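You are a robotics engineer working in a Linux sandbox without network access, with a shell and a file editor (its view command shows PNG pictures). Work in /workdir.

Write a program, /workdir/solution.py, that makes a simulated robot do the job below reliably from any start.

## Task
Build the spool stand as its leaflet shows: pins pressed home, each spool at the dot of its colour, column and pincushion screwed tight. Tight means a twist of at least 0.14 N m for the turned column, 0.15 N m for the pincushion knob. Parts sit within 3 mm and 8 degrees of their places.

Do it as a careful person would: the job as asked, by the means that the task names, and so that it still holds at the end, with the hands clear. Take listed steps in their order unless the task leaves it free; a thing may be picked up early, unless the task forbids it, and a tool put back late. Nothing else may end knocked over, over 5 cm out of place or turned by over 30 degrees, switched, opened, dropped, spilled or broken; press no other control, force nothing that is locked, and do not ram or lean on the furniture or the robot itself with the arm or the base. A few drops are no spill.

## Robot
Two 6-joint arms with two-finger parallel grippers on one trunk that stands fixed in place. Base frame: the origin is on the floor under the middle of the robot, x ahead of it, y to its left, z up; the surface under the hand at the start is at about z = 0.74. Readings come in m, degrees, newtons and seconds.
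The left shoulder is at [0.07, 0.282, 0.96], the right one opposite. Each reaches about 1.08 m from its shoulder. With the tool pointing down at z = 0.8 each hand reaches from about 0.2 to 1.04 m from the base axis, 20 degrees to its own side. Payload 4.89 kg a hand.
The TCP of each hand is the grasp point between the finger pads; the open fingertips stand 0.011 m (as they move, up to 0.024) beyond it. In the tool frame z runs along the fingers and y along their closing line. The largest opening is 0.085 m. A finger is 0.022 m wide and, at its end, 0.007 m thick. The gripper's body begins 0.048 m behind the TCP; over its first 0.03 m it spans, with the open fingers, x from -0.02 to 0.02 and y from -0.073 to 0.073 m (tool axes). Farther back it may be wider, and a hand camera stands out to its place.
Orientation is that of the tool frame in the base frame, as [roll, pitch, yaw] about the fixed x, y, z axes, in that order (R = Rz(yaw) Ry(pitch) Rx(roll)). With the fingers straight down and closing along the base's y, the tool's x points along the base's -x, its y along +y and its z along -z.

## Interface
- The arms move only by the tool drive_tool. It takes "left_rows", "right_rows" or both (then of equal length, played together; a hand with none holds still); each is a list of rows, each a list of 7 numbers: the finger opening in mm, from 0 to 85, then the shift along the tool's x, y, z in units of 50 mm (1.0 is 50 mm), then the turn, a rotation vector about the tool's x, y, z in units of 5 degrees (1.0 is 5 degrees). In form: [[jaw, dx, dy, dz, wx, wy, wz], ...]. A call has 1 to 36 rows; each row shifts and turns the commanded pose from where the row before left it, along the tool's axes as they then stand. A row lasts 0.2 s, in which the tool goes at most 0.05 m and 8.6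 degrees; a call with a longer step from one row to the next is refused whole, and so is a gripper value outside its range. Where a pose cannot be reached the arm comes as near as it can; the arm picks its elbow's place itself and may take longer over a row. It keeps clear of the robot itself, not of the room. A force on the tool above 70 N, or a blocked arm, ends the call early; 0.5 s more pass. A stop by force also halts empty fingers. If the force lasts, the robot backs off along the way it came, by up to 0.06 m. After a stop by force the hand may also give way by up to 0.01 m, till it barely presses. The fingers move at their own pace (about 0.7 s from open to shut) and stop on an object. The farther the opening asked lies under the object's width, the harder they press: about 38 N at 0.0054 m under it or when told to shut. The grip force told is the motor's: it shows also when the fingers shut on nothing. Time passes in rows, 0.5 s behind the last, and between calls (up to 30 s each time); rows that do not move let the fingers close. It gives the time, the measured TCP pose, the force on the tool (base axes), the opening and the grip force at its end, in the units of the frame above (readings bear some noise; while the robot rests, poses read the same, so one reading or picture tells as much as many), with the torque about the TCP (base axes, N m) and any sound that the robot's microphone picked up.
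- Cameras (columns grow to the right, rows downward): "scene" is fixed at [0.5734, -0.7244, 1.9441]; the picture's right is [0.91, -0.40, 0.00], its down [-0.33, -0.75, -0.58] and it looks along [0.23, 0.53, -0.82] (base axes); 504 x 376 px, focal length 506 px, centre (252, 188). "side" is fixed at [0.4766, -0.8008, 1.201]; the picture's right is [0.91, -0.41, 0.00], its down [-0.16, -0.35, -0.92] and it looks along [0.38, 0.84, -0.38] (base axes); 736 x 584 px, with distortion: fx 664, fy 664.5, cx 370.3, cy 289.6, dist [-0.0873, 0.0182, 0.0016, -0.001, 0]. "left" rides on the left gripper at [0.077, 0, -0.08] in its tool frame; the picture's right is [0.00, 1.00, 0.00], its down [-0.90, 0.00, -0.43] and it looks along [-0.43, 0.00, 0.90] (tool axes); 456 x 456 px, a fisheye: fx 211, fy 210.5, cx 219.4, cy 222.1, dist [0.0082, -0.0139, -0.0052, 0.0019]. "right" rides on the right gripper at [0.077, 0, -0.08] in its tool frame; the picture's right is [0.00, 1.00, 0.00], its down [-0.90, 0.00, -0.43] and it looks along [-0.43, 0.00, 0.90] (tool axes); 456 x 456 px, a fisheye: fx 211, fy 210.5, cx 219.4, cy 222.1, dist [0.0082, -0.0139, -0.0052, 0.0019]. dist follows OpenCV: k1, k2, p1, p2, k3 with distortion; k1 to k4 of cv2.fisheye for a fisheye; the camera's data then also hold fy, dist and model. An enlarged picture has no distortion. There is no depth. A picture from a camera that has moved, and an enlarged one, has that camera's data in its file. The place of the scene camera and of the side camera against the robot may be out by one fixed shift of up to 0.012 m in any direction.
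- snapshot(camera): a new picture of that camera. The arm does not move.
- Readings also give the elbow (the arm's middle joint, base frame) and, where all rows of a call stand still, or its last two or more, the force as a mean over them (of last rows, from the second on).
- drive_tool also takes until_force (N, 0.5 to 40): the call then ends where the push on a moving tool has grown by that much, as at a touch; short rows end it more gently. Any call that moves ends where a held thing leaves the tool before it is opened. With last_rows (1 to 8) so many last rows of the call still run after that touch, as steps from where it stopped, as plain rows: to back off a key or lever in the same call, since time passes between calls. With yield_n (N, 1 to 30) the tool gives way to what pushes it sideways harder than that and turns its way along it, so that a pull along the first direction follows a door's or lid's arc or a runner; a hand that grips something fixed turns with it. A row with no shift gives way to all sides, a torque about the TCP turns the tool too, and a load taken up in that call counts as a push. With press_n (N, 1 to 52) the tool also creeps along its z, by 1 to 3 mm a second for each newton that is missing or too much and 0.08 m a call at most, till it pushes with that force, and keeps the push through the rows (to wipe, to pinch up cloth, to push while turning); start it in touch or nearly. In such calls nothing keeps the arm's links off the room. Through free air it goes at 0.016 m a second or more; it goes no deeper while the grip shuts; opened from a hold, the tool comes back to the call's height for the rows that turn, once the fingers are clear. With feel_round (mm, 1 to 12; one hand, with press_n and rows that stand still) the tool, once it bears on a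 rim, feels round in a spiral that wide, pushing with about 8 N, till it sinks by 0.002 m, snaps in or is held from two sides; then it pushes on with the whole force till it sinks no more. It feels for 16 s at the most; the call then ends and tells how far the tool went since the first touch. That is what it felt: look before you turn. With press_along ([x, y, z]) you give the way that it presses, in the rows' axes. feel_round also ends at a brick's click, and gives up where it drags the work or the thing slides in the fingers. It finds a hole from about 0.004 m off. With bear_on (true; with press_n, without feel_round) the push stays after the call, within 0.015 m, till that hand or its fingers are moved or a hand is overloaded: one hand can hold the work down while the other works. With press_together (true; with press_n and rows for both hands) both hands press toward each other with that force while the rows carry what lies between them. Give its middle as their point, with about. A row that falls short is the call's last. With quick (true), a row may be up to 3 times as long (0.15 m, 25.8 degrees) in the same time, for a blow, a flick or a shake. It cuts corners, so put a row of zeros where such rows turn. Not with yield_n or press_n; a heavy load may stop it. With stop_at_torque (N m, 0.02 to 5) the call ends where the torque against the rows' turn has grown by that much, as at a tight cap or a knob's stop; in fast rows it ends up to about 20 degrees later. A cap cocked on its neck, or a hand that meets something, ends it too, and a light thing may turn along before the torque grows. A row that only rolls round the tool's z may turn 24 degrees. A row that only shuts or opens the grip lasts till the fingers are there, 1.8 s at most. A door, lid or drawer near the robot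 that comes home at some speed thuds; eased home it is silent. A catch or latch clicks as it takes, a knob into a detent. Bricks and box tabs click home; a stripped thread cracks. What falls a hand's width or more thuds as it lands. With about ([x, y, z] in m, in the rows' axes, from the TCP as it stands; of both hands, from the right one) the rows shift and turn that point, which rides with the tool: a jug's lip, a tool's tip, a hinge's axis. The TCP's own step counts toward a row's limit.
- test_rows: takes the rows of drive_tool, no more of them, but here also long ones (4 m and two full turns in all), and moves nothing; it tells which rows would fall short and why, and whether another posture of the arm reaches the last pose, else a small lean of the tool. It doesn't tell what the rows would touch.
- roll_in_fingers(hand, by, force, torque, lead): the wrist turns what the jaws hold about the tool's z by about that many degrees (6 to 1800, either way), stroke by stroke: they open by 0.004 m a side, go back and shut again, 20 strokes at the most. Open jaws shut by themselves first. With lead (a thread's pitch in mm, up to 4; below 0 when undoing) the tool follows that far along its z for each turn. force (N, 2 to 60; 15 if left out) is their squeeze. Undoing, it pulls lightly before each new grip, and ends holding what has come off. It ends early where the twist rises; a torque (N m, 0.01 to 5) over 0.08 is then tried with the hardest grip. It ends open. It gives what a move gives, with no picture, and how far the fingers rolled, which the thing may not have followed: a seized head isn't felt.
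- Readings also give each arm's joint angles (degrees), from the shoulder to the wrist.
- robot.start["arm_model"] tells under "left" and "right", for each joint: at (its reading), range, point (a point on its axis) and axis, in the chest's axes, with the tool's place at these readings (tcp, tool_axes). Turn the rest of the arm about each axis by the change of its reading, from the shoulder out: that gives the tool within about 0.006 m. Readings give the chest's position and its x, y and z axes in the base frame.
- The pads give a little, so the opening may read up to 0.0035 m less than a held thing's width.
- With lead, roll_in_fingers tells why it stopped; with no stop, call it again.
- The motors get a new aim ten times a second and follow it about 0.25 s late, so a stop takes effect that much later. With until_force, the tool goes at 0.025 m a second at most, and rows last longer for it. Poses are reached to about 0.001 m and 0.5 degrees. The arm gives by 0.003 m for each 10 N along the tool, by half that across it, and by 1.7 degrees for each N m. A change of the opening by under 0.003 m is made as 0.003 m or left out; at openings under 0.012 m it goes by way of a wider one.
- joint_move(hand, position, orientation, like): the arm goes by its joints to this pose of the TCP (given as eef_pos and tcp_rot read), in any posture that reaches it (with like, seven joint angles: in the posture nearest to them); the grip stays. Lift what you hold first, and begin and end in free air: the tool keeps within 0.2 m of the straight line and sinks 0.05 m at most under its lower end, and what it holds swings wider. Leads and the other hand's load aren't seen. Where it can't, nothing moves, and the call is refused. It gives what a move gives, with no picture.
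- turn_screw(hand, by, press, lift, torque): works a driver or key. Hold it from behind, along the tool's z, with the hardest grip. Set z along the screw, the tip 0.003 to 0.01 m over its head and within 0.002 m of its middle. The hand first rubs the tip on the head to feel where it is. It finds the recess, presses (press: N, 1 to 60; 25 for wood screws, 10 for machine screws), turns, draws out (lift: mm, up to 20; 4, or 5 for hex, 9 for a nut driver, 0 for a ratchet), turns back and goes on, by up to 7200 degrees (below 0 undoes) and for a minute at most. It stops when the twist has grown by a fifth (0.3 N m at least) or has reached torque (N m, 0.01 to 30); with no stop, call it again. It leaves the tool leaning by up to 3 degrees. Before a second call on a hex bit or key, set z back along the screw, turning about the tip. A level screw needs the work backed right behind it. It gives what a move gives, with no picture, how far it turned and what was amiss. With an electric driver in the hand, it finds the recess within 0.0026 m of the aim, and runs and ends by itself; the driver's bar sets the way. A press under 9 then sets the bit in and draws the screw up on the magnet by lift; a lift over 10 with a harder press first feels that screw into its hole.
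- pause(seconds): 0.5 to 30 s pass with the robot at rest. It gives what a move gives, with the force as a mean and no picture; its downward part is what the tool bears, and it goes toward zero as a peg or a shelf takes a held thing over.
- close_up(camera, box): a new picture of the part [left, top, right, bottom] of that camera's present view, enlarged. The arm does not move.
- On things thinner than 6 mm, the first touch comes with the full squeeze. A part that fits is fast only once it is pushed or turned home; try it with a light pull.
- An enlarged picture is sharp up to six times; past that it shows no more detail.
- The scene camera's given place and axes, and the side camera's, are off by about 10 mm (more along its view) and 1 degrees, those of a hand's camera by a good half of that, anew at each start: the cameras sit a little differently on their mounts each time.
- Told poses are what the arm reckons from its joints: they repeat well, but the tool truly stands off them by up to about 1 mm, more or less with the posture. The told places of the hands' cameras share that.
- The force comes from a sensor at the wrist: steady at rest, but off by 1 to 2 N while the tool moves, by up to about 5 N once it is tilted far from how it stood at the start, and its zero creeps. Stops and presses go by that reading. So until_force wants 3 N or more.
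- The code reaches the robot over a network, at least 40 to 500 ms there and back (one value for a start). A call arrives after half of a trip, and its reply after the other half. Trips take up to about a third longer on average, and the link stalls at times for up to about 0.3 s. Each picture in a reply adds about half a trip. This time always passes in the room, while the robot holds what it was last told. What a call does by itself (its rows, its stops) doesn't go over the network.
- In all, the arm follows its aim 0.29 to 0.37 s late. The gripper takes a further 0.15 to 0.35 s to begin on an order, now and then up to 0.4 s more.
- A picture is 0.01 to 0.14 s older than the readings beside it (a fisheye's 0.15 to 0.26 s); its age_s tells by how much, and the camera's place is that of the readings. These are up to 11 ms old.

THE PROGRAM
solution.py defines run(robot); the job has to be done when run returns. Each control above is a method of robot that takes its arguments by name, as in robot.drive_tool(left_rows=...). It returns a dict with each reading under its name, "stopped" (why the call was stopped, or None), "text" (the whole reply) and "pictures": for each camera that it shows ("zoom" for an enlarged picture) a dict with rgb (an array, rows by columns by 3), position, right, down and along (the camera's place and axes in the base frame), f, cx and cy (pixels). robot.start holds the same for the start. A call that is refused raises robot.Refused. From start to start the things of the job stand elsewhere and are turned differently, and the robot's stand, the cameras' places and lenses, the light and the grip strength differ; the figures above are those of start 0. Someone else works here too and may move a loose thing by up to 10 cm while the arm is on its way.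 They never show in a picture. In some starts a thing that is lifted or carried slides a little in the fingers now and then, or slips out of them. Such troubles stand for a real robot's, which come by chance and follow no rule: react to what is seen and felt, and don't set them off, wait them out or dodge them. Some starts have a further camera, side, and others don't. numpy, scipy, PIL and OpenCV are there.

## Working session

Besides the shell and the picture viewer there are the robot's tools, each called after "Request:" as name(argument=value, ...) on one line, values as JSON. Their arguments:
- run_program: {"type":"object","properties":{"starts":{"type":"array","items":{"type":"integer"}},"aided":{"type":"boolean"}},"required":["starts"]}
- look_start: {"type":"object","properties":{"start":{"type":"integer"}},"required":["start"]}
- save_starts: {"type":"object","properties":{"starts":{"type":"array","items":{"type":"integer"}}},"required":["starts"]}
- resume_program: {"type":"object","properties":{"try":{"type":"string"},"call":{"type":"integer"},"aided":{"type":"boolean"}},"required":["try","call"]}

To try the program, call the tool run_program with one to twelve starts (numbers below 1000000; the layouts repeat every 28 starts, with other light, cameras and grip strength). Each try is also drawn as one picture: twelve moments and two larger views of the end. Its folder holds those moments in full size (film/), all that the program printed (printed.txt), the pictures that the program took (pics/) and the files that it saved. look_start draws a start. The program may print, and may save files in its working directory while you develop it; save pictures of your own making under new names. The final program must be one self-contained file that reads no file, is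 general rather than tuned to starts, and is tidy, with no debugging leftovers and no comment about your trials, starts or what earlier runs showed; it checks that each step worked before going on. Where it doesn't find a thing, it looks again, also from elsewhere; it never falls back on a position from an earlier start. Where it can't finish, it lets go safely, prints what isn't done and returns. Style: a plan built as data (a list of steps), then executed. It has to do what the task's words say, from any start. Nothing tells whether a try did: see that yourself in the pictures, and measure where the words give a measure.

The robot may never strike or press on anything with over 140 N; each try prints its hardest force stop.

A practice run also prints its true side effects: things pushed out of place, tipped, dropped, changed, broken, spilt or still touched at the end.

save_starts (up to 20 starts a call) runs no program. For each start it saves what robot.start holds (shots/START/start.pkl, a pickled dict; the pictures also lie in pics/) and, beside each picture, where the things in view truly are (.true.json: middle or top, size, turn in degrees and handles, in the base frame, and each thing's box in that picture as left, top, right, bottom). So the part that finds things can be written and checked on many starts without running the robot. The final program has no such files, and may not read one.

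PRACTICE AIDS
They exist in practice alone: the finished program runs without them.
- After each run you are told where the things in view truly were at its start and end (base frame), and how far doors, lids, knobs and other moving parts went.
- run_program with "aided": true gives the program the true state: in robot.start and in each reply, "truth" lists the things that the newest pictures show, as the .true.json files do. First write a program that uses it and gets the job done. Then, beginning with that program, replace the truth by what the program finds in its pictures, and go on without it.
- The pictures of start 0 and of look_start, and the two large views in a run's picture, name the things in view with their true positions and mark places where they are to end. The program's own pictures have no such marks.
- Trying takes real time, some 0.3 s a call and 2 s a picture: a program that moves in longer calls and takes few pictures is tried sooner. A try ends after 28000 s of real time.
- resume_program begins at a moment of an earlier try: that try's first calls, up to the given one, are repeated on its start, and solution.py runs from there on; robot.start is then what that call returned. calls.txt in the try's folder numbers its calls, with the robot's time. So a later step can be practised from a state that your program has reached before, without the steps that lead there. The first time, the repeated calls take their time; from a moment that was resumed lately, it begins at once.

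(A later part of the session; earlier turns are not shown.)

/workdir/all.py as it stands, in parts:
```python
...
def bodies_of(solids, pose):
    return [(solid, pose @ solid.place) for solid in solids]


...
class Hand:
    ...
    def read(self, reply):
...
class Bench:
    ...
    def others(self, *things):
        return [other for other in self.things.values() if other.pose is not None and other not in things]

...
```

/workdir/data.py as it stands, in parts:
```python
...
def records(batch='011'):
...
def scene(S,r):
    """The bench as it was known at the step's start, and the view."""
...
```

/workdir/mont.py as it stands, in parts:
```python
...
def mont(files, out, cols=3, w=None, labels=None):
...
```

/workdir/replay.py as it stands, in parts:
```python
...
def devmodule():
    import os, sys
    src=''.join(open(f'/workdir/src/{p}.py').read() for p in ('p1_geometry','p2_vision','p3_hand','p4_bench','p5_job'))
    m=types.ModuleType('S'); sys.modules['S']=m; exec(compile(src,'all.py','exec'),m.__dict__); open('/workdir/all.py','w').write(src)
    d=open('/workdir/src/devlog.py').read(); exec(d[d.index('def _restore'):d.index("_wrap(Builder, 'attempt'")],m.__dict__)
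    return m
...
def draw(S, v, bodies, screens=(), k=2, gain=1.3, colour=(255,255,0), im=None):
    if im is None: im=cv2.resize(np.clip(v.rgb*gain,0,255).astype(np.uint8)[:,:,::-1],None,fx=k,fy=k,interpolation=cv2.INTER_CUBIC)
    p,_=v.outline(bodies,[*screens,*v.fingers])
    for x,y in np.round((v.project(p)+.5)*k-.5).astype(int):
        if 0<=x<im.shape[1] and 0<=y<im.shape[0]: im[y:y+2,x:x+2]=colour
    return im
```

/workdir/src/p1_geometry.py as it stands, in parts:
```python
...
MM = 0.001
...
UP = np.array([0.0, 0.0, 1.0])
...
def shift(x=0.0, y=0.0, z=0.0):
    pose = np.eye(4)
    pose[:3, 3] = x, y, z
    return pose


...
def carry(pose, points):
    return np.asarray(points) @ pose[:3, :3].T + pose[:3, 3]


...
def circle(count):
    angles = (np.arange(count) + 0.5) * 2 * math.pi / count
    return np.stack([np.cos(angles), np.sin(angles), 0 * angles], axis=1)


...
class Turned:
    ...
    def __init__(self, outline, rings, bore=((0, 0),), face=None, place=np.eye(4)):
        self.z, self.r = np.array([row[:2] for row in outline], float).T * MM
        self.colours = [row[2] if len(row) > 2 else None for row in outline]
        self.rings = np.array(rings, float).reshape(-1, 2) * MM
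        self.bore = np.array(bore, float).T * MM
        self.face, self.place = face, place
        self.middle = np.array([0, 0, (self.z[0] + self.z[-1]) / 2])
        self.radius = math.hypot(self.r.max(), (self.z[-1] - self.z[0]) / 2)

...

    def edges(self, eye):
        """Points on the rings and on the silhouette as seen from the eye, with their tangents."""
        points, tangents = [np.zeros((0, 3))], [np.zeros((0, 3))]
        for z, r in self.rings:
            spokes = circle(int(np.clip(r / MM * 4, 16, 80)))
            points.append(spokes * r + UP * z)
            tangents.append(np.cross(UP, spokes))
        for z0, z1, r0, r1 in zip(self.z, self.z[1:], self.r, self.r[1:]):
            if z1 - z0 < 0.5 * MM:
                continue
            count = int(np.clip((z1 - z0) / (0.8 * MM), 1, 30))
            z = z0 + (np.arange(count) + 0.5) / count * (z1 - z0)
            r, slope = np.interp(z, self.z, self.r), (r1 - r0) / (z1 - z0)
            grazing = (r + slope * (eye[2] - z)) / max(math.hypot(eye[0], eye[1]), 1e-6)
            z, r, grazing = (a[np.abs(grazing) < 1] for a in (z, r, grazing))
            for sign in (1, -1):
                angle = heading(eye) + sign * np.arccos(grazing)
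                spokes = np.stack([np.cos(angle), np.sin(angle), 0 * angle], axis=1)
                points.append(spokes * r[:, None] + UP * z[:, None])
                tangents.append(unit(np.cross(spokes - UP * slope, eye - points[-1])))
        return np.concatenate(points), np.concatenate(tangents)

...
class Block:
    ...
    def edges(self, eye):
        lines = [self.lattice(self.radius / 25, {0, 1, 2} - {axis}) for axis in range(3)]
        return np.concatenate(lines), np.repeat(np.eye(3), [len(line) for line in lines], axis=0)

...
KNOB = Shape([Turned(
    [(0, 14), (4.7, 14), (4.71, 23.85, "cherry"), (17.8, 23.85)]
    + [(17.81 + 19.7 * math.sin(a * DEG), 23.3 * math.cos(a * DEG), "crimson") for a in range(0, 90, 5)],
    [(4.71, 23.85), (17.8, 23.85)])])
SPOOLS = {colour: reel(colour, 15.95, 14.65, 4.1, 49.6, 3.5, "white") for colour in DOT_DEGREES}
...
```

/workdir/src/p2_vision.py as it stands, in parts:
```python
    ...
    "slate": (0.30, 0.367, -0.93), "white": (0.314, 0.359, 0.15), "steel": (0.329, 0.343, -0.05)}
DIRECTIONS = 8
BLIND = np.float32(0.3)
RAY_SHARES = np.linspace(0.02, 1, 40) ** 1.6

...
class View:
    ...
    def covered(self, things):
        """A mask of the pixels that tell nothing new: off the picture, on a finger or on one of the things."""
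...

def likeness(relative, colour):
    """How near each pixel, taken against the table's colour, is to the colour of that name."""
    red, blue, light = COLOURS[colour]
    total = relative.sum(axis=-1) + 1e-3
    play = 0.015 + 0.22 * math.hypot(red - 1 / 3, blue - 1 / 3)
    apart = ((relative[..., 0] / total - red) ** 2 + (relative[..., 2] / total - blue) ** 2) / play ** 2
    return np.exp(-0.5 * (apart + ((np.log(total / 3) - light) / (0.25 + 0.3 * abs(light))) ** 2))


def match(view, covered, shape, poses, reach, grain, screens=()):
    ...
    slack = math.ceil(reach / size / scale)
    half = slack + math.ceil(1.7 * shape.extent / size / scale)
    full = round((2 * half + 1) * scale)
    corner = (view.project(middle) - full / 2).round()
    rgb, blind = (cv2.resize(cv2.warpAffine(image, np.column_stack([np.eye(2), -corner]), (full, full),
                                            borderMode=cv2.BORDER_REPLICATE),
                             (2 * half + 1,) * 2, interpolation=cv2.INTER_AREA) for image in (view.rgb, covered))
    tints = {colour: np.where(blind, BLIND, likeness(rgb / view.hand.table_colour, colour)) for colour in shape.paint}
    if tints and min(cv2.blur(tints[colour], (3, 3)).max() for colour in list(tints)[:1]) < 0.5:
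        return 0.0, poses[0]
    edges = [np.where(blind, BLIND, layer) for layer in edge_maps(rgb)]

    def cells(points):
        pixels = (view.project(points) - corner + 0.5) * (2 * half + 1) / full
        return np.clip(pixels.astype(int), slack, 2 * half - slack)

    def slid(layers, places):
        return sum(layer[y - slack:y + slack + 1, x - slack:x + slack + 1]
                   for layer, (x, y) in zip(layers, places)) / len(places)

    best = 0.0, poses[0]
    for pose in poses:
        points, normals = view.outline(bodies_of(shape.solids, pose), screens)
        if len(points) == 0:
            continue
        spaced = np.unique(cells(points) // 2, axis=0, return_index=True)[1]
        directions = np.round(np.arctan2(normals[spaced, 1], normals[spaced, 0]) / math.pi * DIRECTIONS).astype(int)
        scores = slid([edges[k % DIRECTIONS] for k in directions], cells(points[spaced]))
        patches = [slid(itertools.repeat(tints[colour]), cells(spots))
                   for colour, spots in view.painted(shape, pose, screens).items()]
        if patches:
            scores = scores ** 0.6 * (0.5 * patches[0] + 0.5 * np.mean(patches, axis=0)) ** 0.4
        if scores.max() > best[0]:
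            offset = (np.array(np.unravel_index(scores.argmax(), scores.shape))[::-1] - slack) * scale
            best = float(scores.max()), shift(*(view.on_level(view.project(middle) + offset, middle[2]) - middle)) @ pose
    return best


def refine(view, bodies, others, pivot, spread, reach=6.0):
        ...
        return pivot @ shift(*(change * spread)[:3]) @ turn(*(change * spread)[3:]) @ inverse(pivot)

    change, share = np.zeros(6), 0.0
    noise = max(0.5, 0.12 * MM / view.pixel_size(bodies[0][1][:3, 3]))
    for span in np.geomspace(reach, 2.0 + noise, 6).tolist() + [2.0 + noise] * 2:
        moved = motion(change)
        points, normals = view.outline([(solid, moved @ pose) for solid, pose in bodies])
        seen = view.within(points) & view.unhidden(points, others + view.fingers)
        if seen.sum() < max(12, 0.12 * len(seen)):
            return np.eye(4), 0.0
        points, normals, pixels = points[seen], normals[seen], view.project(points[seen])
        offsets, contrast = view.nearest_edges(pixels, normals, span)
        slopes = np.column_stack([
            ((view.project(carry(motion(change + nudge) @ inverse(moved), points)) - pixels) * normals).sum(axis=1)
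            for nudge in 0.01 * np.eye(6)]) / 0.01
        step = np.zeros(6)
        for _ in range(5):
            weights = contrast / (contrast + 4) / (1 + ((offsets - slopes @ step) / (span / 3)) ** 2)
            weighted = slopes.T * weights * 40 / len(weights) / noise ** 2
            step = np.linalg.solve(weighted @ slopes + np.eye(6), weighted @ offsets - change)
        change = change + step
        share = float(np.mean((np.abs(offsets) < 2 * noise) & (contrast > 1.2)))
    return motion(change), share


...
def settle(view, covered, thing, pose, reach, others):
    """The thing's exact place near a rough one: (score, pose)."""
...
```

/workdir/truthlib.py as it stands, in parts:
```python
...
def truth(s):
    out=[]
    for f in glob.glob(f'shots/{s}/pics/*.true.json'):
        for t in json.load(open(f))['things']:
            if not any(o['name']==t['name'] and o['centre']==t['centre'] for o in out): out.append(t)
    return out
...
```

```bash
cd /workdir && cat src/devlog.py build.sh data.py replay.py dev.py lg mk.py; ls; nproc; free -g
```

```text
# ---------------------------------------------------------------- development logging (not in the final program)
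import time as _time, traceback as _tb, pickle as _pickle
np.set_printoptions(precision=1, suppress=True, linewidth=250)
_log = open("log.txt", "w", buffering=1)
_state = dict(call=0, t=0.0, truth=[], pic=0)
def L(*a): print(f"[{_state['call']} {_state['t']:.0f}s]", *a, file=_log)
class _Robot:
    def __init__(s, r): s.r, s.start, s.Refused = r, r.start, r.Refused
    def __getattr__(s, name):
        def call(**k):
            _state['call'] += 1
            r = getattr(s.r, name)(**k)
            _state['t'] = r.get('t', _state['t'])
            if r.get('truth'): _state['truth'] = r['truth']
            if name == 'drive_tool':
                h = 'left' if 'left_rows' in k else 'right'; rows = k[h + '_rows']
                o = {a: (round(b, 2) if isinstance(b, float) else b) for a, b in k.items() if not a.endswith('rows') and a != 'press_along'}
                extra = {a: b for a, b in r.items() if a not in s.start and a not in ('truth',) and 'allow' not in a and 'mean force' not in a}
                if o or r['stopped'] or extra or len(rows) <= 3:
                    L(f"    {h[0]} n{len(rows)}", o or '', np.array(r[h + '_eef_pos']) * 1000, 'roll', r[h + '_joint angles'][6], 'F', np.array(r[h + '_ft_force']), 'Tz', r[h + '_ft_torque'][2], 'gap', round(r[h + '_finger_gap'] * 1000, 1), 'gf', r[h + '_grip_force'], (r['stopped'] or '')[:130], extra or '')
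            return r
        return call
def _overlay(view, groups, name):
    k = 2 if view.size.max() < 700 else 1
    im = cv2.resize(view.rgb.astype(np.uint8)[:, :, ::-1], None, fx=k, fy=k, interpolation=cv2.INTER_CUBIC)
    for bodies, colour in groups:
        p, _ = view.outline(bodies); p = p[view.unhidden(p, view.fingers)]
        for q in view.project(p):
            x, y = np.round((q + .5) * k - .5).astype(int)
            if 0 <= y < im.shape[0] and 0 <= x < im.shape[1]: im[y:y + k, x:x + k] = colour
    cv2.imwrite(f"v{_state['call']:04d}_{name.replace(' ', '')}.jpg", im, [cv2.IMWRITE_JPEG_QUALITY, 88])
def _truth(thing):
    key = dict(knob='pincushion', pin='spool pin').get(thing.name.split()[0], thing.name.split()[0] + (' quilt' if 'spool' in thing.name else ''))
    if key == 'bobbin': key = 'full bobbin'
    c = [(np.array(t['centre']) - carry(thing.pose, [0, 0, thing.shape.height / 2])) * 1000 for t in _state['truth'] if key in t['name']]
    return f"truth-est {min(c, key=np.linalg.norm)}" if c else ''
def _wrap(owner, name, before=None, after=None):
    f = getattr(owner, name)
    def g(*a, **k):
        memo = before(*a, **k) if before else None
        r = f(*a, **k)
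        if after: after(r, memo, *a, **k)
        return r
    setattr(owner, name, g)
def _after_fit(r, old, bench, view, thing, *a, **k):
    ref = thing.host.pose if isinstance(thing.host, Hand) else np.eye(4)
    d = ref[:3, :3].T @ (thing.middle - carry(old, thing.shape.middle)) * 1000
    w = ref[:3, :3].T @ old[:3, :3] @ rotation_between(old, thing.pose) / DEG
    L(f"  fit {thing.name}{' in hand' * isinstance(thing.host, Hand)} share {r:.2f} moved {d} turned {w} at {thing.middle * 1000}", _truth(thing))
    _overlay(view, [(bodies_of(thing.shape.solids, thing.pose), (255, 255, 0))], 'fit_' + thing.name)
_wrap(Bench, 'fit', lambda b, v, t, *a, **k: t.pose, _after_fit)
_settle = settle
def settle(view, covered, thing, pose, reach, others):
    score, new = _settle(view, covered, thing, pose, reach, others)
    if view.size.max() < 700:
        t = Thing(thing.name, thing.shape); t.put(new)
        L(f"  settle {thing.name} score {score:.2f} moved {(new - pose)[:3, 3] * 1000} at {t.middle * 1000}", _truth(t))
        _overlay(view, [(bodies_of(thing.shape.solids, new), (255, 255, 0))], 'set_' + thing.name)
    return score, new
_wrap(Bench, 'recognise', None, lambda r, m, b, views, t, anew: L(f"  recognise {t.name} {r[0]:.2f}", '' if r[1] is None else f"{carry(r[1], t.shape.middle) * 1000} tipped {tipped(r[1])}"))
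_wrap(Hand, 'panorama', None, lambda v, m, h: cv2.imwrite(f"v{_state['call']:04d}_pano.jpg", v.rgb.astype(np.uint8)[::-1, ::-1, ::-1]))
_wrap(Bench, 'calibrate', None, lambda r, m, b, h: L('calibrated', h.name, h.lens_error[:3, 3] * 1000, rotation_between(np.eye(4), h.lens_error) / DEG * 10, round(h.height_error * 1000, 2), b.things['base'].pose[:3, 3] * 1000))
_HAND = ('height_error', 'lens_error', 'table_colour', 'force_zero', 'torque_zero', 'aim', 'pose', 'opening', 'gap', 'roll', 'mount', 'parked', 'force', 'torque', 'heard', 'arrivals')
def _dump(b, fresh):
    st = dict(step=_state.get('step', 0), fresh=fresh, things={n: (t.host and t.host.name, t.seat, t.fast) for n, t in b.bench.things.items()},
              hands={h.name: dict({k: getattr(h, k) for k in _HAND}, load=h.load and h.load.name, grasp=h.grasp and dict(vars(h.grasp)),
                                  fisheye=dict(f=h.fisheye['f'], cx=h.fisheye['cx'], cy=h.fisheye['cy'], rgb=range(456))) for h in b.bench.hands})
    _pickle.dump(st, open(f"s{_state['call']:04d}.pkl", 'wb'))
def _restore(robot, st):
    b = Builder.__new__(Builder); bench = b.bench = Bench.__new__(Bench); bench.hands = []
    bench.things = {name: Thing(name, shape) for name, shape in THINGS.items()}
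    for name, side in (('left', 1), ('right', -1)):
        h = Hand.__new__(Hand); vars(h).update(st['hands'][name], robot=robot, name=name, side=side)
        h.load, h.grasp = h.load and bench.things[h.load], h.grasp and Grasp(**h.grasp); bench.hands.append(h)
    hosts = dict(bench.things, left=bench.hands[0], right=bench.hands[1])
    for n, (host, seat, fast) in st['things'].items():
        t = bench.things[n]; t.host, t.seat, t.fast = host and hosts[host], seat, fast
    b.calibrated = set(bench.hands)
    return b
_wrap(Builder, 'attempt', lambda b, step, fresh: _state.update(step=[s is step for s in PLAN].index(True)))
_wrap(Builder, 'perform', lambda b, s: (L('STEP', s.part), _dump(b, True)))
_wrap(Builder, 'prepare', lambda b: (L('PREPARE'), _dump(b, False)))
def _probe(r, old, bench, view, thing, *a, **k):
    if isinstance(thing.host, Hand) and a[0] is GRIPPED:
        h = thing.host
        m, share = refine(view, bodies_of(thing.shape.solids, thing.pose), [x for o in bench.others(thing) for x in o.bodies()], a[2], SLID, 10.0)
        L(f"     free: {share:.2f}", h.pose[:3, :3].T @ (carry(m, thing.middle) - thing.middle) * 1000)
_wrap(Bench, 'fit', None, _probe)
_wrap(Builder, 'take', lambda b, m: L(' take', m.thing.name, m.hand.name, 'slant', m.grasp.slant, 'for', m.step.joint, b.bench.seat_of(m.step)[:3, 3] * 1000))
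_wrap(Builder, 'release', lambda b, h, pose, host: L(' release', h.load.name, 'at', pose[:3, 3] * 1000))
def _left(r, m, b, mv):
    if _state.get('left') != _state['call']: L('      left', round(r * 1000, 1))
    _state['left'] = _state['call']
_wrap(Builder, 'left_to_go', None, _left)
_init = Trouble.__init__
def _trouble(s, *a): L('TROUBLE', *a); _init(s, *a)
Trouble.__init__ = _trouble
_run, _RESUME = run, None
def run(robot):
    t = _time.time()
    try:
        if _RESUME:
            st = _pickle.loads(__import__('base64').b64decode(_RESUME[1])); _state['call'] = _RESUME[0]
            b = _restore(_Robot(robot), st)
            for k, step in list(enumerate(PLAN))[st['step']:_RESUME[2]]:
                if not b.attempt(step, fresh=st['fresh'] or k > st['step']): print('Not done', step.part); break
            b.withdraw()
        else: _run(_Robot(robot))
    except Exception: L(_tb.format_exc()); print(_tb.format_exc()[-700:])
    L('END real', round(_time.time() - t))
#!/bin/bash
# build.sh [final] | build.sh resume RUN CALL [last step]
cd /workdir
cat src/p1_geometry.py src/p2_vision.py src/p3_hand.py src/p4_bench.py src/p5_job.py > solution.py
[ "$1" = final ] || cat src/devlog.py >> solution.py
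[ "$1" = resume ] && echo "_RESUME = ($3, '$(base64 -w0 runs/$2/s$(printf %04d $3).pkl)', ${4:-99})" >> solution.py
python -m py_compile solution.py && wc -l solution.py
"""Records of the enlarged pictures of batch 011."""
from dev import *; import replay, re, functools
def records(batch='011'):
    out=[]
    for d in sorted(glob.glob(f'runs/{batch}_start*')):
        run=d.split('/')[1]; hand='left'; gap={'left':.085,'right':.085}; slant=0; seen=set(); cal=0; joint=None; seat=None; ntry=0
        for l in open(d+'/log.txt'):
            m=re.match(r'\[(\d+) \d+s\] +(.*)',l)
            if not m: continue
            call,t=int(m[1]),m[2]
            if t.startswith('calibrated'): cal+=1; hand='right'
            if q:=re.match(r'take (.*) (left|right) slant (\S+) for (\w+) \[(.*)\]',t):
                hand,slant,joint,seat=q[2],float(q[3]),q[4],np.array(q[5].split(),float)/1000; gap[hand]=None; part=q[1]; ntry=0
            if q:=re.match(r'([lr]) n\d+ .* gap ([\d.]+)',t): gap['left' if q[1]=='l' else 'right']=float(q[2])/1000
            q=re.match(r'(settle|fit) (.*?)( in hand)? (score|share) (\S+) moved \[(.*?)\].* at \[(.*?)\] *(truth-est \[(.*?)\])?',t)
            if q and call not in seen and os.path.exists(d+f'/v{call:04d}_{"set" if q[1]=="settle" else "fit"}_{q[2].replace(" ","")}.jpg') and not os.path.exists(d+f'/v{call:04d}_pano.jpg'):
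                seen.add(call); at=np.array(q[7].split(),float)/1000; te=np.array(q[9].split(),float)/1000 if q[9] else None
                kind='calib' if cal<2 else 'hover' if q[1]=='settle' else 'hand' if q[3] else 'fit'
                if kind=='hand': ntry+=1
                out.append(types.SimpleNamespace(run=run,start=int(run[9:]),call=call,hand=hand,gap=gap[hand],kind=kind,name=q[2],score=float(q[5]),at=at,moved=np.array(q[6].split(),float)/1000,
                    truth=None if te is None or np.abs(te).max()>.038 else at+te,slant=slant,joint=joint,seat=seat,ntry=ntry))
    return out
@functools.cache
def states(run):
    return {int(f[-8:-4]):pickle.load(open(f,'rb')) for f in sorted(glob.glob(f'runs/{run}/s*.pkl'))}
def scene(S,r):
    """The bench as it was known at the step's start, and the view."""
    sts=states(r.run); k=max(c for c in sts if c<r.call); st=sts[k]
    if r.kind=='calib': st=sts[min([c for c in sts if c>=r.call] or [k])]
    b=S._restore(None,pickle.loads(pickle.dumps(st))); h=b.bench.hands[r.hand=='right']
    d=replay.load(replay.files(r.run)[r.call])
    if r.kind=='calib': h.lens_error,h.height_error=np.eye(4),0.0
    h.pose=S.raised(S.camera_pose(d)@S.inverse(h.mount),h.height_error)
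    h.gap=r.gap if r.gap is not None else S.opening_for(S.THINGS[r.name]) if r.name in S.THINGS and S.THINGS[r.name] in S.GRIPS else .024
    return b.bench,h,S.View(d,h)
if __name__=='__main__':
    from collections import Counter
    print(Counter((r.kind,r.name.split()[-1] if 'spool' in r.name else r.name.split()[0]) for r in records()))
"""Offline access to a run's pictures."""
import re, json, glob, types, numpy as np, cv2, math, functools
def calib(S, run):
    out={}
    for line in open(f'runs/{run}/log.txt'):
        m=re.search(r'calibrated (\w+) \[(.*?)\] \[(.*?)\] (\S+)',line)
        if m:
            t=np.array(m[2].split(),float)/1000; w=np.array(m[3].split(),float)/10*S.DEG
            out[m[1]]=(S.shift(*t)@S.turn(*w), float(m[4])/1000)
    return out
@functools.cache
def files(run):
    calls=[int(l.split()[0]) for l in open(f'runs/{run}/calls.txt') if 'close_up' in l]
    fs=sorted(glob.glob(f'runs/{run}/pics/*zoom.json'),key=lambda f:int(f.split('/')[-1].split('_')[0]))
    return dict(zip(calls,fs))
def load(f):
    d=json.load(open(f)); d['rgb']=cv2.imread(f[:-5]+'.png')[:,:,::-1].copy(); return d
TILT=math.atan2(0.4316,0.9021)
def nominal(S):
    return S.frame(np.column_stack([[0,1,0],[-math.cos(TILT),0,-math.sin(TILT)],[-math.sin(TILT),0,math.cos(TILT)]]),[0.077,0,-0.0797])
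def view(S, run, call, name, gap=0.085, cal=None):
    d=load(files(run)[call])
    lens,h=(cal or calib(S,run))[name]
    hand=types.SimpleNamespace(name=name,height_error=h,lens_error=lens,gap=gap,pose=S.raised(S.camera_pose(d)@S.inverse(nominal(S)),h),table_colour=np.array([170.,160,135]),mount=nominal(S))
    return S.View(d,hand)

def pano(S, run, last, name, cal=None, gap=0.085):
    """The panorama whose last tile is this call."""
    tiles=[load(files(run)[c]) for c in range(last-5,last+1)]
    v0=view(S,run,last,name,gap,cal); v=S.View(S.stitched(tiles),v0.hand)
    v.hand.table_colour=v.median(S.grid(np.arange(0.58,1,0.015),np.arange(-0.4,0.4,0.025),[0.74]))
    return v
def devmodule():
    import os, sys
    src=''.join(open(f'/workdir/src/{p}.py').read() for p in ('p1_geometry','p2_vision','p3_hand','p4_bench','p5_job'))
    m=types.ModuleType('S'); sys.modules['S']=m; exec(compile(src,'all.py','exec'),m.__dict__); open('/workdir/all.py','w').write(src)
    d=open('/workdir/src/devlog.py').read(); exec(d[d.index('def _restore'):d.index("_wrap(Builder, 'attempt'")],m.__dict__)
    return m
def state(S, run, call):
    import pickle
    return S._restore(None, pickle.load(open(f'runs/{run}/s{call:04d}.pkl','rb')))
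def draw(S, v, bodies, screens=(), k=2, gain=1.3, colour=(255,255,0), im=None):
    if im is None: im=cv2.resize(np.clip(v.rgb*gain,0,255).astype(np.uint8)[:,:,::-1],None,fx=k,fy=k,interpolation=cv2.INTER_CUBIC)
    p,_=v.outline(bodies,[*screens,*v.fingers])
    for x,y in np.round((v.project(p)+.5)*k-.5).astype(int):
        if 0<=x<im.shape[1] and 0<=y<im.shape[0]: im[y:y+2,x:x+2]=colour
    return im
import pickle, glob, sys, time, types, json, importlib, os
import numpy as np, cv2, math
from mont import mont
np.set_printoptions(precision=4, suppress=True, linewidth=170)
def module(parts=('p1_geometry','p2_vision','p3_hand','p4_bench','p5_job')):
    src=''.join(open(f'src/{p}.py').read() for p in parts)
    m=types.ModuleType('S'); sys.modules['S']=m; exec(compile(src,'all.py','exec'),m.__dict__); open('all.py','w').write(src); return m
def surveys(S):
    for f in sorted(glob.glob('runs/*/survey.pkl')):
        out,truth,mounts=pickle.load(open(f,'rb'))
        hands={n:types.SimpleNamespace(name=n,height_error=0.0,lens_error=np.eye(4)) for n in('left','right')}
        tiles={'left':[],'right':[]}
        for name,tool,gap,told,f_,centre,rgb in out:
            h=hands[name]; h.pose=tool; h.gap=gap; h.mount=S.inverse(tool)@told
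            tiles[name].append((h,dict(rgb=rgb,f=f_,cx=centre[0]+.5,cy=centre[1]+.5,position=told[:3,3],right=told[:3,0],down=told[:3,1],along=told[:3,2])))
        s=int(f.split('/')[1].split('start')[1])
        yield s,tiles
#!/bin/bash
# lg RUN [from] [to] : compact log
sed -E "s/ +\{'left_mean force.*'right_mean force': \[[^]]*\]\}//; s/stopped in row ([0-9]+) \((left|right) hand\):/STOP\1/; s/the force on the tool changed by as much.*/force/; s/the torque grew.*/torque/; s/ gf [0-9.]+//; s/'//g; s/  +/ /g" runs/$1/log.txt | awk -F'[][ ]' -v a=${2:-0} -v b=${3:-99999} '$2>=a && $2<=b' | cut -c1-${W:-230}
import sys, glob, cv2
from mont import mont
# mk.py cols size run:call[:name] ...
cols,size=int(sys.argv[1]),int(sys.argv[2]); ims=[]
for a in sys.argv[3:]:
    run,calls=a.split(':')[:2]; name=(a.split(':')+[''])[2]
    d=glob.glob(f'runs/*{run}')[-1] if not run.isdigit() else sorted(glob.glob(f'runs/*_start{run}'))[-1]
    for c in calls.split(','):
        for f in sorted(glob.glob(f'{d}/v{int(c):04d}_*{name}*.jpg'))[-1:]:
            im=cv2.imread(f); k=size/max(im.shape[:2]); im=cv2.resize(im,None,fx=k,fy=k,interpolation=cv2.INTER_AREA)
            cv2.putText(im,f'{run} {f.split("/")[-1][1:-4]}',(4,16),0,.5,(255,255,255),1); ims.append(im)
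mont(ims,'tmp/m.jpg',cols)
__pycache__
all.py
ba0.py
build.sh
data.py
dev.py
exp.py
fit0.py
lg
lib0.py
meas.py
meas2.py
mk.py
mont.py
pics
rect.py
replay.py
runs
shots
solution.py
src
start0
t_24.py
t_col.py
t_colhead.py
t_colours.py
t_det.py
t_dry.py
t_fing.py
t_k.py
t_kin.py
t_leaf.py
t_leaf2.py
t_lost.py
t_mount.py
t_pin.py
t_pin2.py
t_prof.py
t_rim.py
t_shape.py
t_shape_col.py
t_st.py
t_th.py
t_th2.py
t_wall.py
tmp
truthlib.py
vis0.py
2
               total        used        free      shared  buff/cache   available
Mem:               3           0           3           0           0           3
Swap:              0           0           0
```

```bash
cd /workdir && for r in 011_start204 011_start208; do n=$(grep -n "slipped" runs/$r/log.txt | head -1 | cut -d: -f1); echo == $r; sed -n "$((n-12)),$((n+1))p" runs/$r/log.txt | cut -c1-260; done; grep -n -i "left the tool\|slipped" runs/010_start20/log.txt | head -3 | cut -c1-300; cat runs/011_start208/printed.txt | tail -20 | cut -c1-400; ls runs/011_start208 | grep -v "^v\|^s0"
```

```text
== 011_start204
[266 564s]   fit base share 0.83 moved [-0.4 -0.  -0.2] turned [ 0.  0. -0.] at [629.5  60.9 751.8] truth-est [ 0.5  0.1 -0.3]
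[267 564s]   fit red spool share 0.93 moved [0.6 0.3 0. ] turned [ 0.   0.1 -0. ] at [579.5  79.8 788.6] truth-est [-0.5  0.2  0.4]
[267 564s] STEP yellow spool
[267 564s]  take yellow spool right slant -15 for rest [596.1  18.5 763.8]
[269 570s]   settle yellow spool score 0.77 moved [ 0.8 -1.2 -0.2] at [ 854.1 -116.4  764.4] truth-est [-1.1  0.4  0.6]
[270 572s]     r n3  [ 853.4 -116.4  853.6] roll -3.3 F [0.9 0.  0.1] Tz 0.01 gap 46.4 gf 0.1  
[271 574s]     r n3  [ 853.3 -116.3  853.7] roll -3.3 F [ 0.7 -0.4 -0.1] Tz 0.03 gap 46.4 gf 0.0  
[272 577s]     r n14 {'until_force': 5} [ 853.6 -116.4  794.6] roll -3.3 F [0.8 0.3 0.6] Tz 0.02 gap 46.4 gf 0.0  
[273 579s]     r n1  [ 853.6 -116.4  794.8] roll -3.3 F [0.2 0.3 0. ] Tz 0.01 gap 32.1 gf 29.9  
[274 579s]   fit yellow spool in hand share 0.90 moved [-0.2 -0.2 -0. ] turned [ 0.2  0.1 -0.3] at [ 854.3 -116.4  764.5] truth-est [-1.3 -0.6  0.5]
[274 579s]      free: 0.93 [ 0.2  0.  -0.3]
[276 584s]     r n15  [731.2 -34.2 955. ] roll -14.1 F [ 0.4  0.2 -0.5] Tz -0.01 gap 0.0 gf 24.1 stopped in row 7 (right hand): the held thing left the tool; the commanded pose is now the measured one {'heard': 'thud', 'stopped in row 7 (right hand)': 'the hel
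[276 584s] TROUBLE the yellow spool slipped out of the fingers
[276 584s] PREPARE
== 011_start208
[522 1005s]       left 3.5
[522 1005s]  release knob at [610. -60. 740.]
[523 1006s]     l n1  [610.5 -61.  768. ] roll 4.3 F [ 0.1 -0.8  1.3] Tz 0.0 gap 62.0 gf 0.0  
[524 1008s] STEP knob
[524 1008s]  take knob left slant 0 for screw [653.9 118.6 906. ]
[526 1012s]   settle knob score 0.65 moved [-0.4  0.7 -0.3] at [609.6 -59.3 758.5] truth-est [ 1.4 -1.7  0.5]
[527 1014s]     l n3  [609.6 -59.6 837.7] roll 3.9 F [ 0.3 -0.8  0.8] Tz 0.01 gap 62.0 gf 0.0  
[528 1018s]     l n17 {'until_force': 5} [610.  -59.7 767.4] roll 3.9 F [ 0.  -0.6  0.8] Tz 0.01 gap 62.0 gf 0.1  
[529 1020s]     l n1  [610.  -59.8 767.6] roll 3.9 F [ 0.  -0.7  0.9] Tz 0.02 gap 47.1 gf 40.3  
[530 1020s]   fit knob in hand share 0.81 moved [-2.7 -0.1 -0. ] turned [-0.3 -0.1 -0. ] at [611.8 -60.9 758.5] truth-est [-0.8 -0.1  0.5]
[530 1020s]      free: 0.84 [ 0.2  0.  -0.4]
[532 1024s]     l n13  [642.   30.1 950.7] roll 0.4 F [-0.1 -0.7  0.6] Tz -0.01 gap 6.8 gf 1.7 stopped in row 7 (left hand): the held thing left the tool; the commanded pose is now the measured one {'stopped in row 7 (left hand)': 'the held thing left the tool
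[532 1024s] TROUBLE the knob slipped out of the fingers
[532 1024s] PREPARE
637:[558 1196s]     l n12  [666.8 179.3 883.4] roll 42.9 F [ 0.2 -0.1 -1.4] Tz 0.0 gap 0.0 gf 34.4 stopped in row 12 (left hand): the held thing left the tool; the commanded pose is now the measured one {'left_mean force': [0.63, -0.04, -1.87], 'right_mean force': [-1.21, 1.33, 0.89], 'stopped in ro
638:[558 1196s] TROUBLE the left hand did not arrive: stopped in row 12 (left hand): the held thing left the tool; the commanded pose is now the measured one
pink spool: the pink spool does not sit in the fingers as it should
knob: the knob does not go in
knob: the knob slipped out of the fingers
knob: a pose is out of reach
knob: the knob cannot be taken and set down
knob: the knob cannot be taken and set down
knob: the knob cannot be taken and set down
Not done: knob, bobbin 1, bobbin 2, thimble
the knob cannot be taken and set down
calls.txt
film
film.png
log.txt
pics
printed.txt
solution.py
```

```bash
cd /workdir && cp -r src src_v2 && python - <<'EOF'
import re
p=open('src/p1_geometry.py').read()
old=p[p.index('    def edges(self, eye):\n        """Points on the rings'):p.index('        for z0, z1, r0, r1 in zip(self.z, self.z[1:], self.r, self.r[1:]):')]
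new='''    def edges(self, eye):
        """Points on the rings and on the silhouette as seen from the eye, with their tangents."""
        points, tangents = [np.zeros((0, 3))], [np.zeros((0, 3))]
        for z, r, facets in self.creases:
            spokes = circle(int(np.clip(r / MM * 4, 16, 80)))
            if facets is not None:
                facing = np.column_stack([spokes @ eye - r, np.full(len(spokes), eye[2] - z)]) @ facets.T
                spokes = spokes[facing[:, 0] * facing[:, 1] < 0]
            points.append(spokes * r + UP * z)
            tangents.append(np.cross(UP, spokes))
'''
p=p.replace(old,new)
p=p.replace('''        self.rings = np.array(rings, float).reshape(-1, 2) * MM
''','''        facets = np.vstack([[0, -1], np.column_stack([np.diff(self.z), -np.diff(self.r)]), [0, 1]])
        self.creases = [(z * MM, r * MM, None) for z, r in rings] + [
            (z, r, facets[k:k + 2]) for k, (z, r) in enumerate(zip(self.z, self.r))
            if all(math.dist(ring, (z / MM, r / MM)) > 0.6 for ring in rings)]
''')
open('src/p1_geometry.py','w').write(p)
p=open('src/p2_vision.py').read()
p=p.replace('''def likeness(relative, colour):''','''def directions_of(normals):
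    """The edge map that each normal belongs to, and weights by which the rarer directions count for more."""
    directions = np.round(np.arctan2(normals[:, 1], normals[:, 0]) / math.pi * DIRECTIONS).astype(int) % DIRECTIONS
    weights = np.bincount(directions)[directions] ** -BALANCE
    return directions, weights / weights.sum()


def likeness(relative, colour):''')
p=p.replace('DIRECTIONS = 8\n','DIRECTIONS = 8\nBALANCE = 0.5\n')
p=p.replace('''    if tints and min(cv2.blur(tints[colour], (3, 3)).max() for colour in list(tints)[:1]) < 0.5:
        return 0.0, poses[0]
''','''    if reach > 35 * MM and cv2.blur(next(iter(tints.values())), (3, 3)).max() < 0.5:
        return 0.0, poses[0]
''')
p=p.replace('''    def slid(layers, places):
        return sum(layer[y - slack:y + slack + 1, x - slack:x + slack + 1]
                   for layer, (x, y) in zip(layers, places)) / len(places)
''','''    def slid(layers, places, weights):
        return sum(float(weight) * layer[y - slack:y + slack + 1, x - slack:x + slack + 1]
                   for layer, (x, y), weight in zip(layers, places, weights))
''')
p=p.replace('''        directions = np.round(np.arctan2(normals[spaced, 1], normals[spaced, 0]) / math.pi * DIRECTIONS).astype(int)
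        scores = slid([edges[k % DIRECTIONS] for k in directions], cells(points[spaced]))
        patches = [slid(itertools.repeat(tints[colour]), cells(spots))
''','''        directions, weights = directions_of(normals[spaced])
        scores = slid([edges[k] for k in directions], cells(points[spaced]), weights)
        patches = [slid(itertools.repeat(tints[colour]), cells(spots), itertools.repeat(1 / len(spots)))
''')
p=p.replace('''        step = np.zeros(6)
        for _ in range(5):
            weights = contrast / (contrast + 4) / (1 + ((offsets - slopes @ step) / (span / 3)) ** 2)
            weighted = slopes.T * weights * 40 / len(weights) / noise ** 2
''','''        step, trust = np.zeros(6), directions_of(normals)[1] * contrast / (contrast + 4) * 40 / noise ** 2
        for _ in range(5):
            weighted = slopes.T * trust / (1 + ((offsets - slopes @ step) / (span / 3)) ** 2)
''')
p=p.replace("if seen.sum() < max(12, 0.12 * len(seen)):","if seen.sum() < max(12, 0.04 * len(seen)):")
open('src/p2_vision.py','w').write(p)
p=open('src/p1_geometry.py').read()
p=p.replace('''(4.71, 23.85, "cherry"), (17.8, 23.85)]''','''(4.71, 23.85), (17.8, 23.85)]''')
open('src/p1_geometry.py','w').write(p)
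EOF
cat > t_hover.py <<'EOF'
from data import *
S=replay.devmodule()
S.BALANCE=float(sys.argv[1])
from collections import defaultdict
res=defaultdict(list); rng=np.random.default_rng(0)
for r in records():
    if r.kind!='hover' or r.truth is None or 'pin' in r.name: continue
    b,h,v=scene(S,r); t=b.things[r.name]
    if t.pose is None or t.host is not None: continue
    pose=t.pose.copy()
    if abs(r.truth[2]-S.carry(pose,[0,0,t.shape.height/2])[2])>.004: continue
    pose=S.shift(*(r.truth-S.carry(pose,[0,0,t.shape.height/2]))[:2]+rng.normal(0,.003,2))@pose
    t0=time.time(); sc,p=S.settle(v,v.covered([]),t,pose,.014,b.others(t))
    e=(r.truth-S.carry(p,[0,0,t.shape.height/2]))*1000
    res[r.name.split()[-1]].append((sc,*e[:2],time.time()-t0))
    if np.abs(e[:2]).max()>1.8 or sc<.5: print(r.start,r.call,r.name,round(sc,2),e.round(1),'old',r.score)
for k,v in res.items():
    v=np.array(v); print(k,len(v),'score',v[:,0].mean().round(2),v[:,0].min().round(2),'rms',np.sqrt((v[:,1:3]**2).mean(0)).round(2),'t',v[:,3].mean().round(2))
EOF
(python t_hover.py 0 > tmp/h0.txt &  python t_hover.py 0.5 > tmp/h1.txt; wait); cat tmp/h0.txt; echo; cat tmp/h1.txt
```

```text
200 348 knob 0.64 [5.9 1.6 0.3] old 0.8
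202 86 column 0.39 [-15.2  -0.3   0.2] old 0.45
202 102 column 0.47 [4.6 1.9 0.2] old 0.51
203 76 column 0.25 [-15.3  28.5   0. ] old 0.63
204 400 knob 0.67 [ 2.9 -2.4  0.1] old 0.68
205 70 column 0.53 [-11.2  -6.2   0.1] old 0.5
205 84 column 0.21 [14.9 10.4  0.2] old 0.52
205 449 knob 0.67 [ 1.3 -3.   0.1] old 0.0
206 93 column 0.3 [-16.4 -18.5   0.1] old 0.7
207 60 yellow spool 0.8 [-1.9  0.6  0.2] old 0.8
207 85 column 0.52 [-16.    3.7  -0. ] old 0.62
207 100 column 0.25 [-26.5  -6.1   0.2] old 0.61
208 102 column 0.5 [ 1.4  1.  -0.1] old 0.52
208 583 knob 0.33 [ 1.1  1.1 -1.3] old 0.44
209 76 knob 0.68 [ 3.9  1.7 -0.3] old 0.69
209 420 knob 0.68 [ 1.5 -2.6  0.6] old 0.63
209 492 knob 0.66 [ 2.3 -1.8  0.4] old 0.62
211 387 knob 0.61 [-3.3  2.5 -0.1] old 0.61
column 18 score 0.51 0.21 rms [10.74  8.69] t 0.11
spool 29 score 0.78 0.64 rms [0.69 0.52] t 0.1
deck 6 score 0.72 0.68 rms [0.57 0.48] t 0.85
knob 17 score 0.66 0.33 rms [2.27 1.57] t 0.12
1 6 score 0.73 0.72 rms [1.16 0.26] t 0.09

200 348 knob 0.63 [5.9 1.6 0.4] old 0.8
202 86 column 0.31 [-15.2  -0.8   0.2] old 0.45
202 102 column 0.45 [4.5 1.8 0.3] old 0.51
203 76 column 0.26 [-14.9  27.7   0.4] old 0.63
204 400 knob 0.66 [ 3.  -2.4  0.1] old 0.68
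205 70 column 0.42 [-12.5  -7.6   0.7] old 0.5
205 84 column 0.17 [17.6 11.  -0.4] old 0.52
206 93 column 0.29 [-16.4 -18.4   0.1] old 0.7
207 60 yellow spool 0.8 [-1.9  0.6  0.2] old 0.8
207 85 column 0.43 [-15.8   3.5   0. ] old 0.62
207 100 column 0.26 [-3.9  9.4  0.4] old 0.61
208 583 knob 0.33 [ 1.1  1.  -1.2] old 0.44
209 76 knob 0.68 [ 3.9  1.7 -0.2] old 0.69
209 420 knob 0.69 [ 1.6 -2.8  0.6] old 0.63
209 492 knob 0.67 [ 3.  -1.9  0.3] old 0.62
211 387 knob 0.61 [-3.2  2.5 -0.1] old 0.61
column 18 score 0.47 0.17 rms [9.07 8.8 ] t 0.12
spool 29 score 0.78 0.63 rms [0.71 0.52] t 0.1
deck 6 score 0.72 0.68 rms [0.57 0.48] t 0.75
knob 17 score 0.66 0.33 rms [2.31 1.44] t 0.11
1 6 score 0.72 0.71 rms [1.16 0.26] t 0.09
```

```bash
cd /workdir && cat > t_knob.py <<'EOF'
from data import *
S=replay.devmodule()
ims=[]
for r in records():
    if r.kind!='hover' or r.truth is None or r.name!='knob' or (r.start,r.call) not in [(200,348),(204,400),(209,76),(211,387),(209,492),(205,449)]: continue
    b,h,v=scene(S,r); t=b.things[r.name]
    pose=S.shift(*r.truth[:2],.74)
    sc,p=S.settle(v,v.covered([]),t,pose,.014,b.others(t))
    im=replay.draw(S,v,S.bodies_of(t.shape.solids,pose),k=1,colour=(0,255,0))
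    im=replay.draw(S,v,S.bodies_of(t.shape.solids,p),k=1,im=im)
    print(r.start,r.call,sc,(p-pose)[:3,3]*1000,r.truth)
    ims.append(cv2.resize(im,(480,480)))
mont(ims,'tmp/m.jpg',3)
EOF
python t_knob.py
```

```text
200 348 0.690753698348999 [-0.2753 -0.2657  0.0955] [ 0.911 -0.083  0.759]
204 400 0.6858625411987305 [0.0269 0.3144 0.0362] [ 0.695 -0.386  0.759]
205 449 0.6647217869758606 [-0.2196  0.4337 -0.1752] [ 0.629 -0.267  0.759]
209 76 0.7120001316070557 [-1.3615  0.2371  0.0961] [0.668 0.016 0.759]
209 492 0.6695371866226196 [-2.7096  2.0835 -0.2389] [ 0.613 -0.24   0.759]
211 387 0.5850110650062561 [ 2.7324 -1.6497  0.2642] [ 0.691 -0.066  0.759]
```

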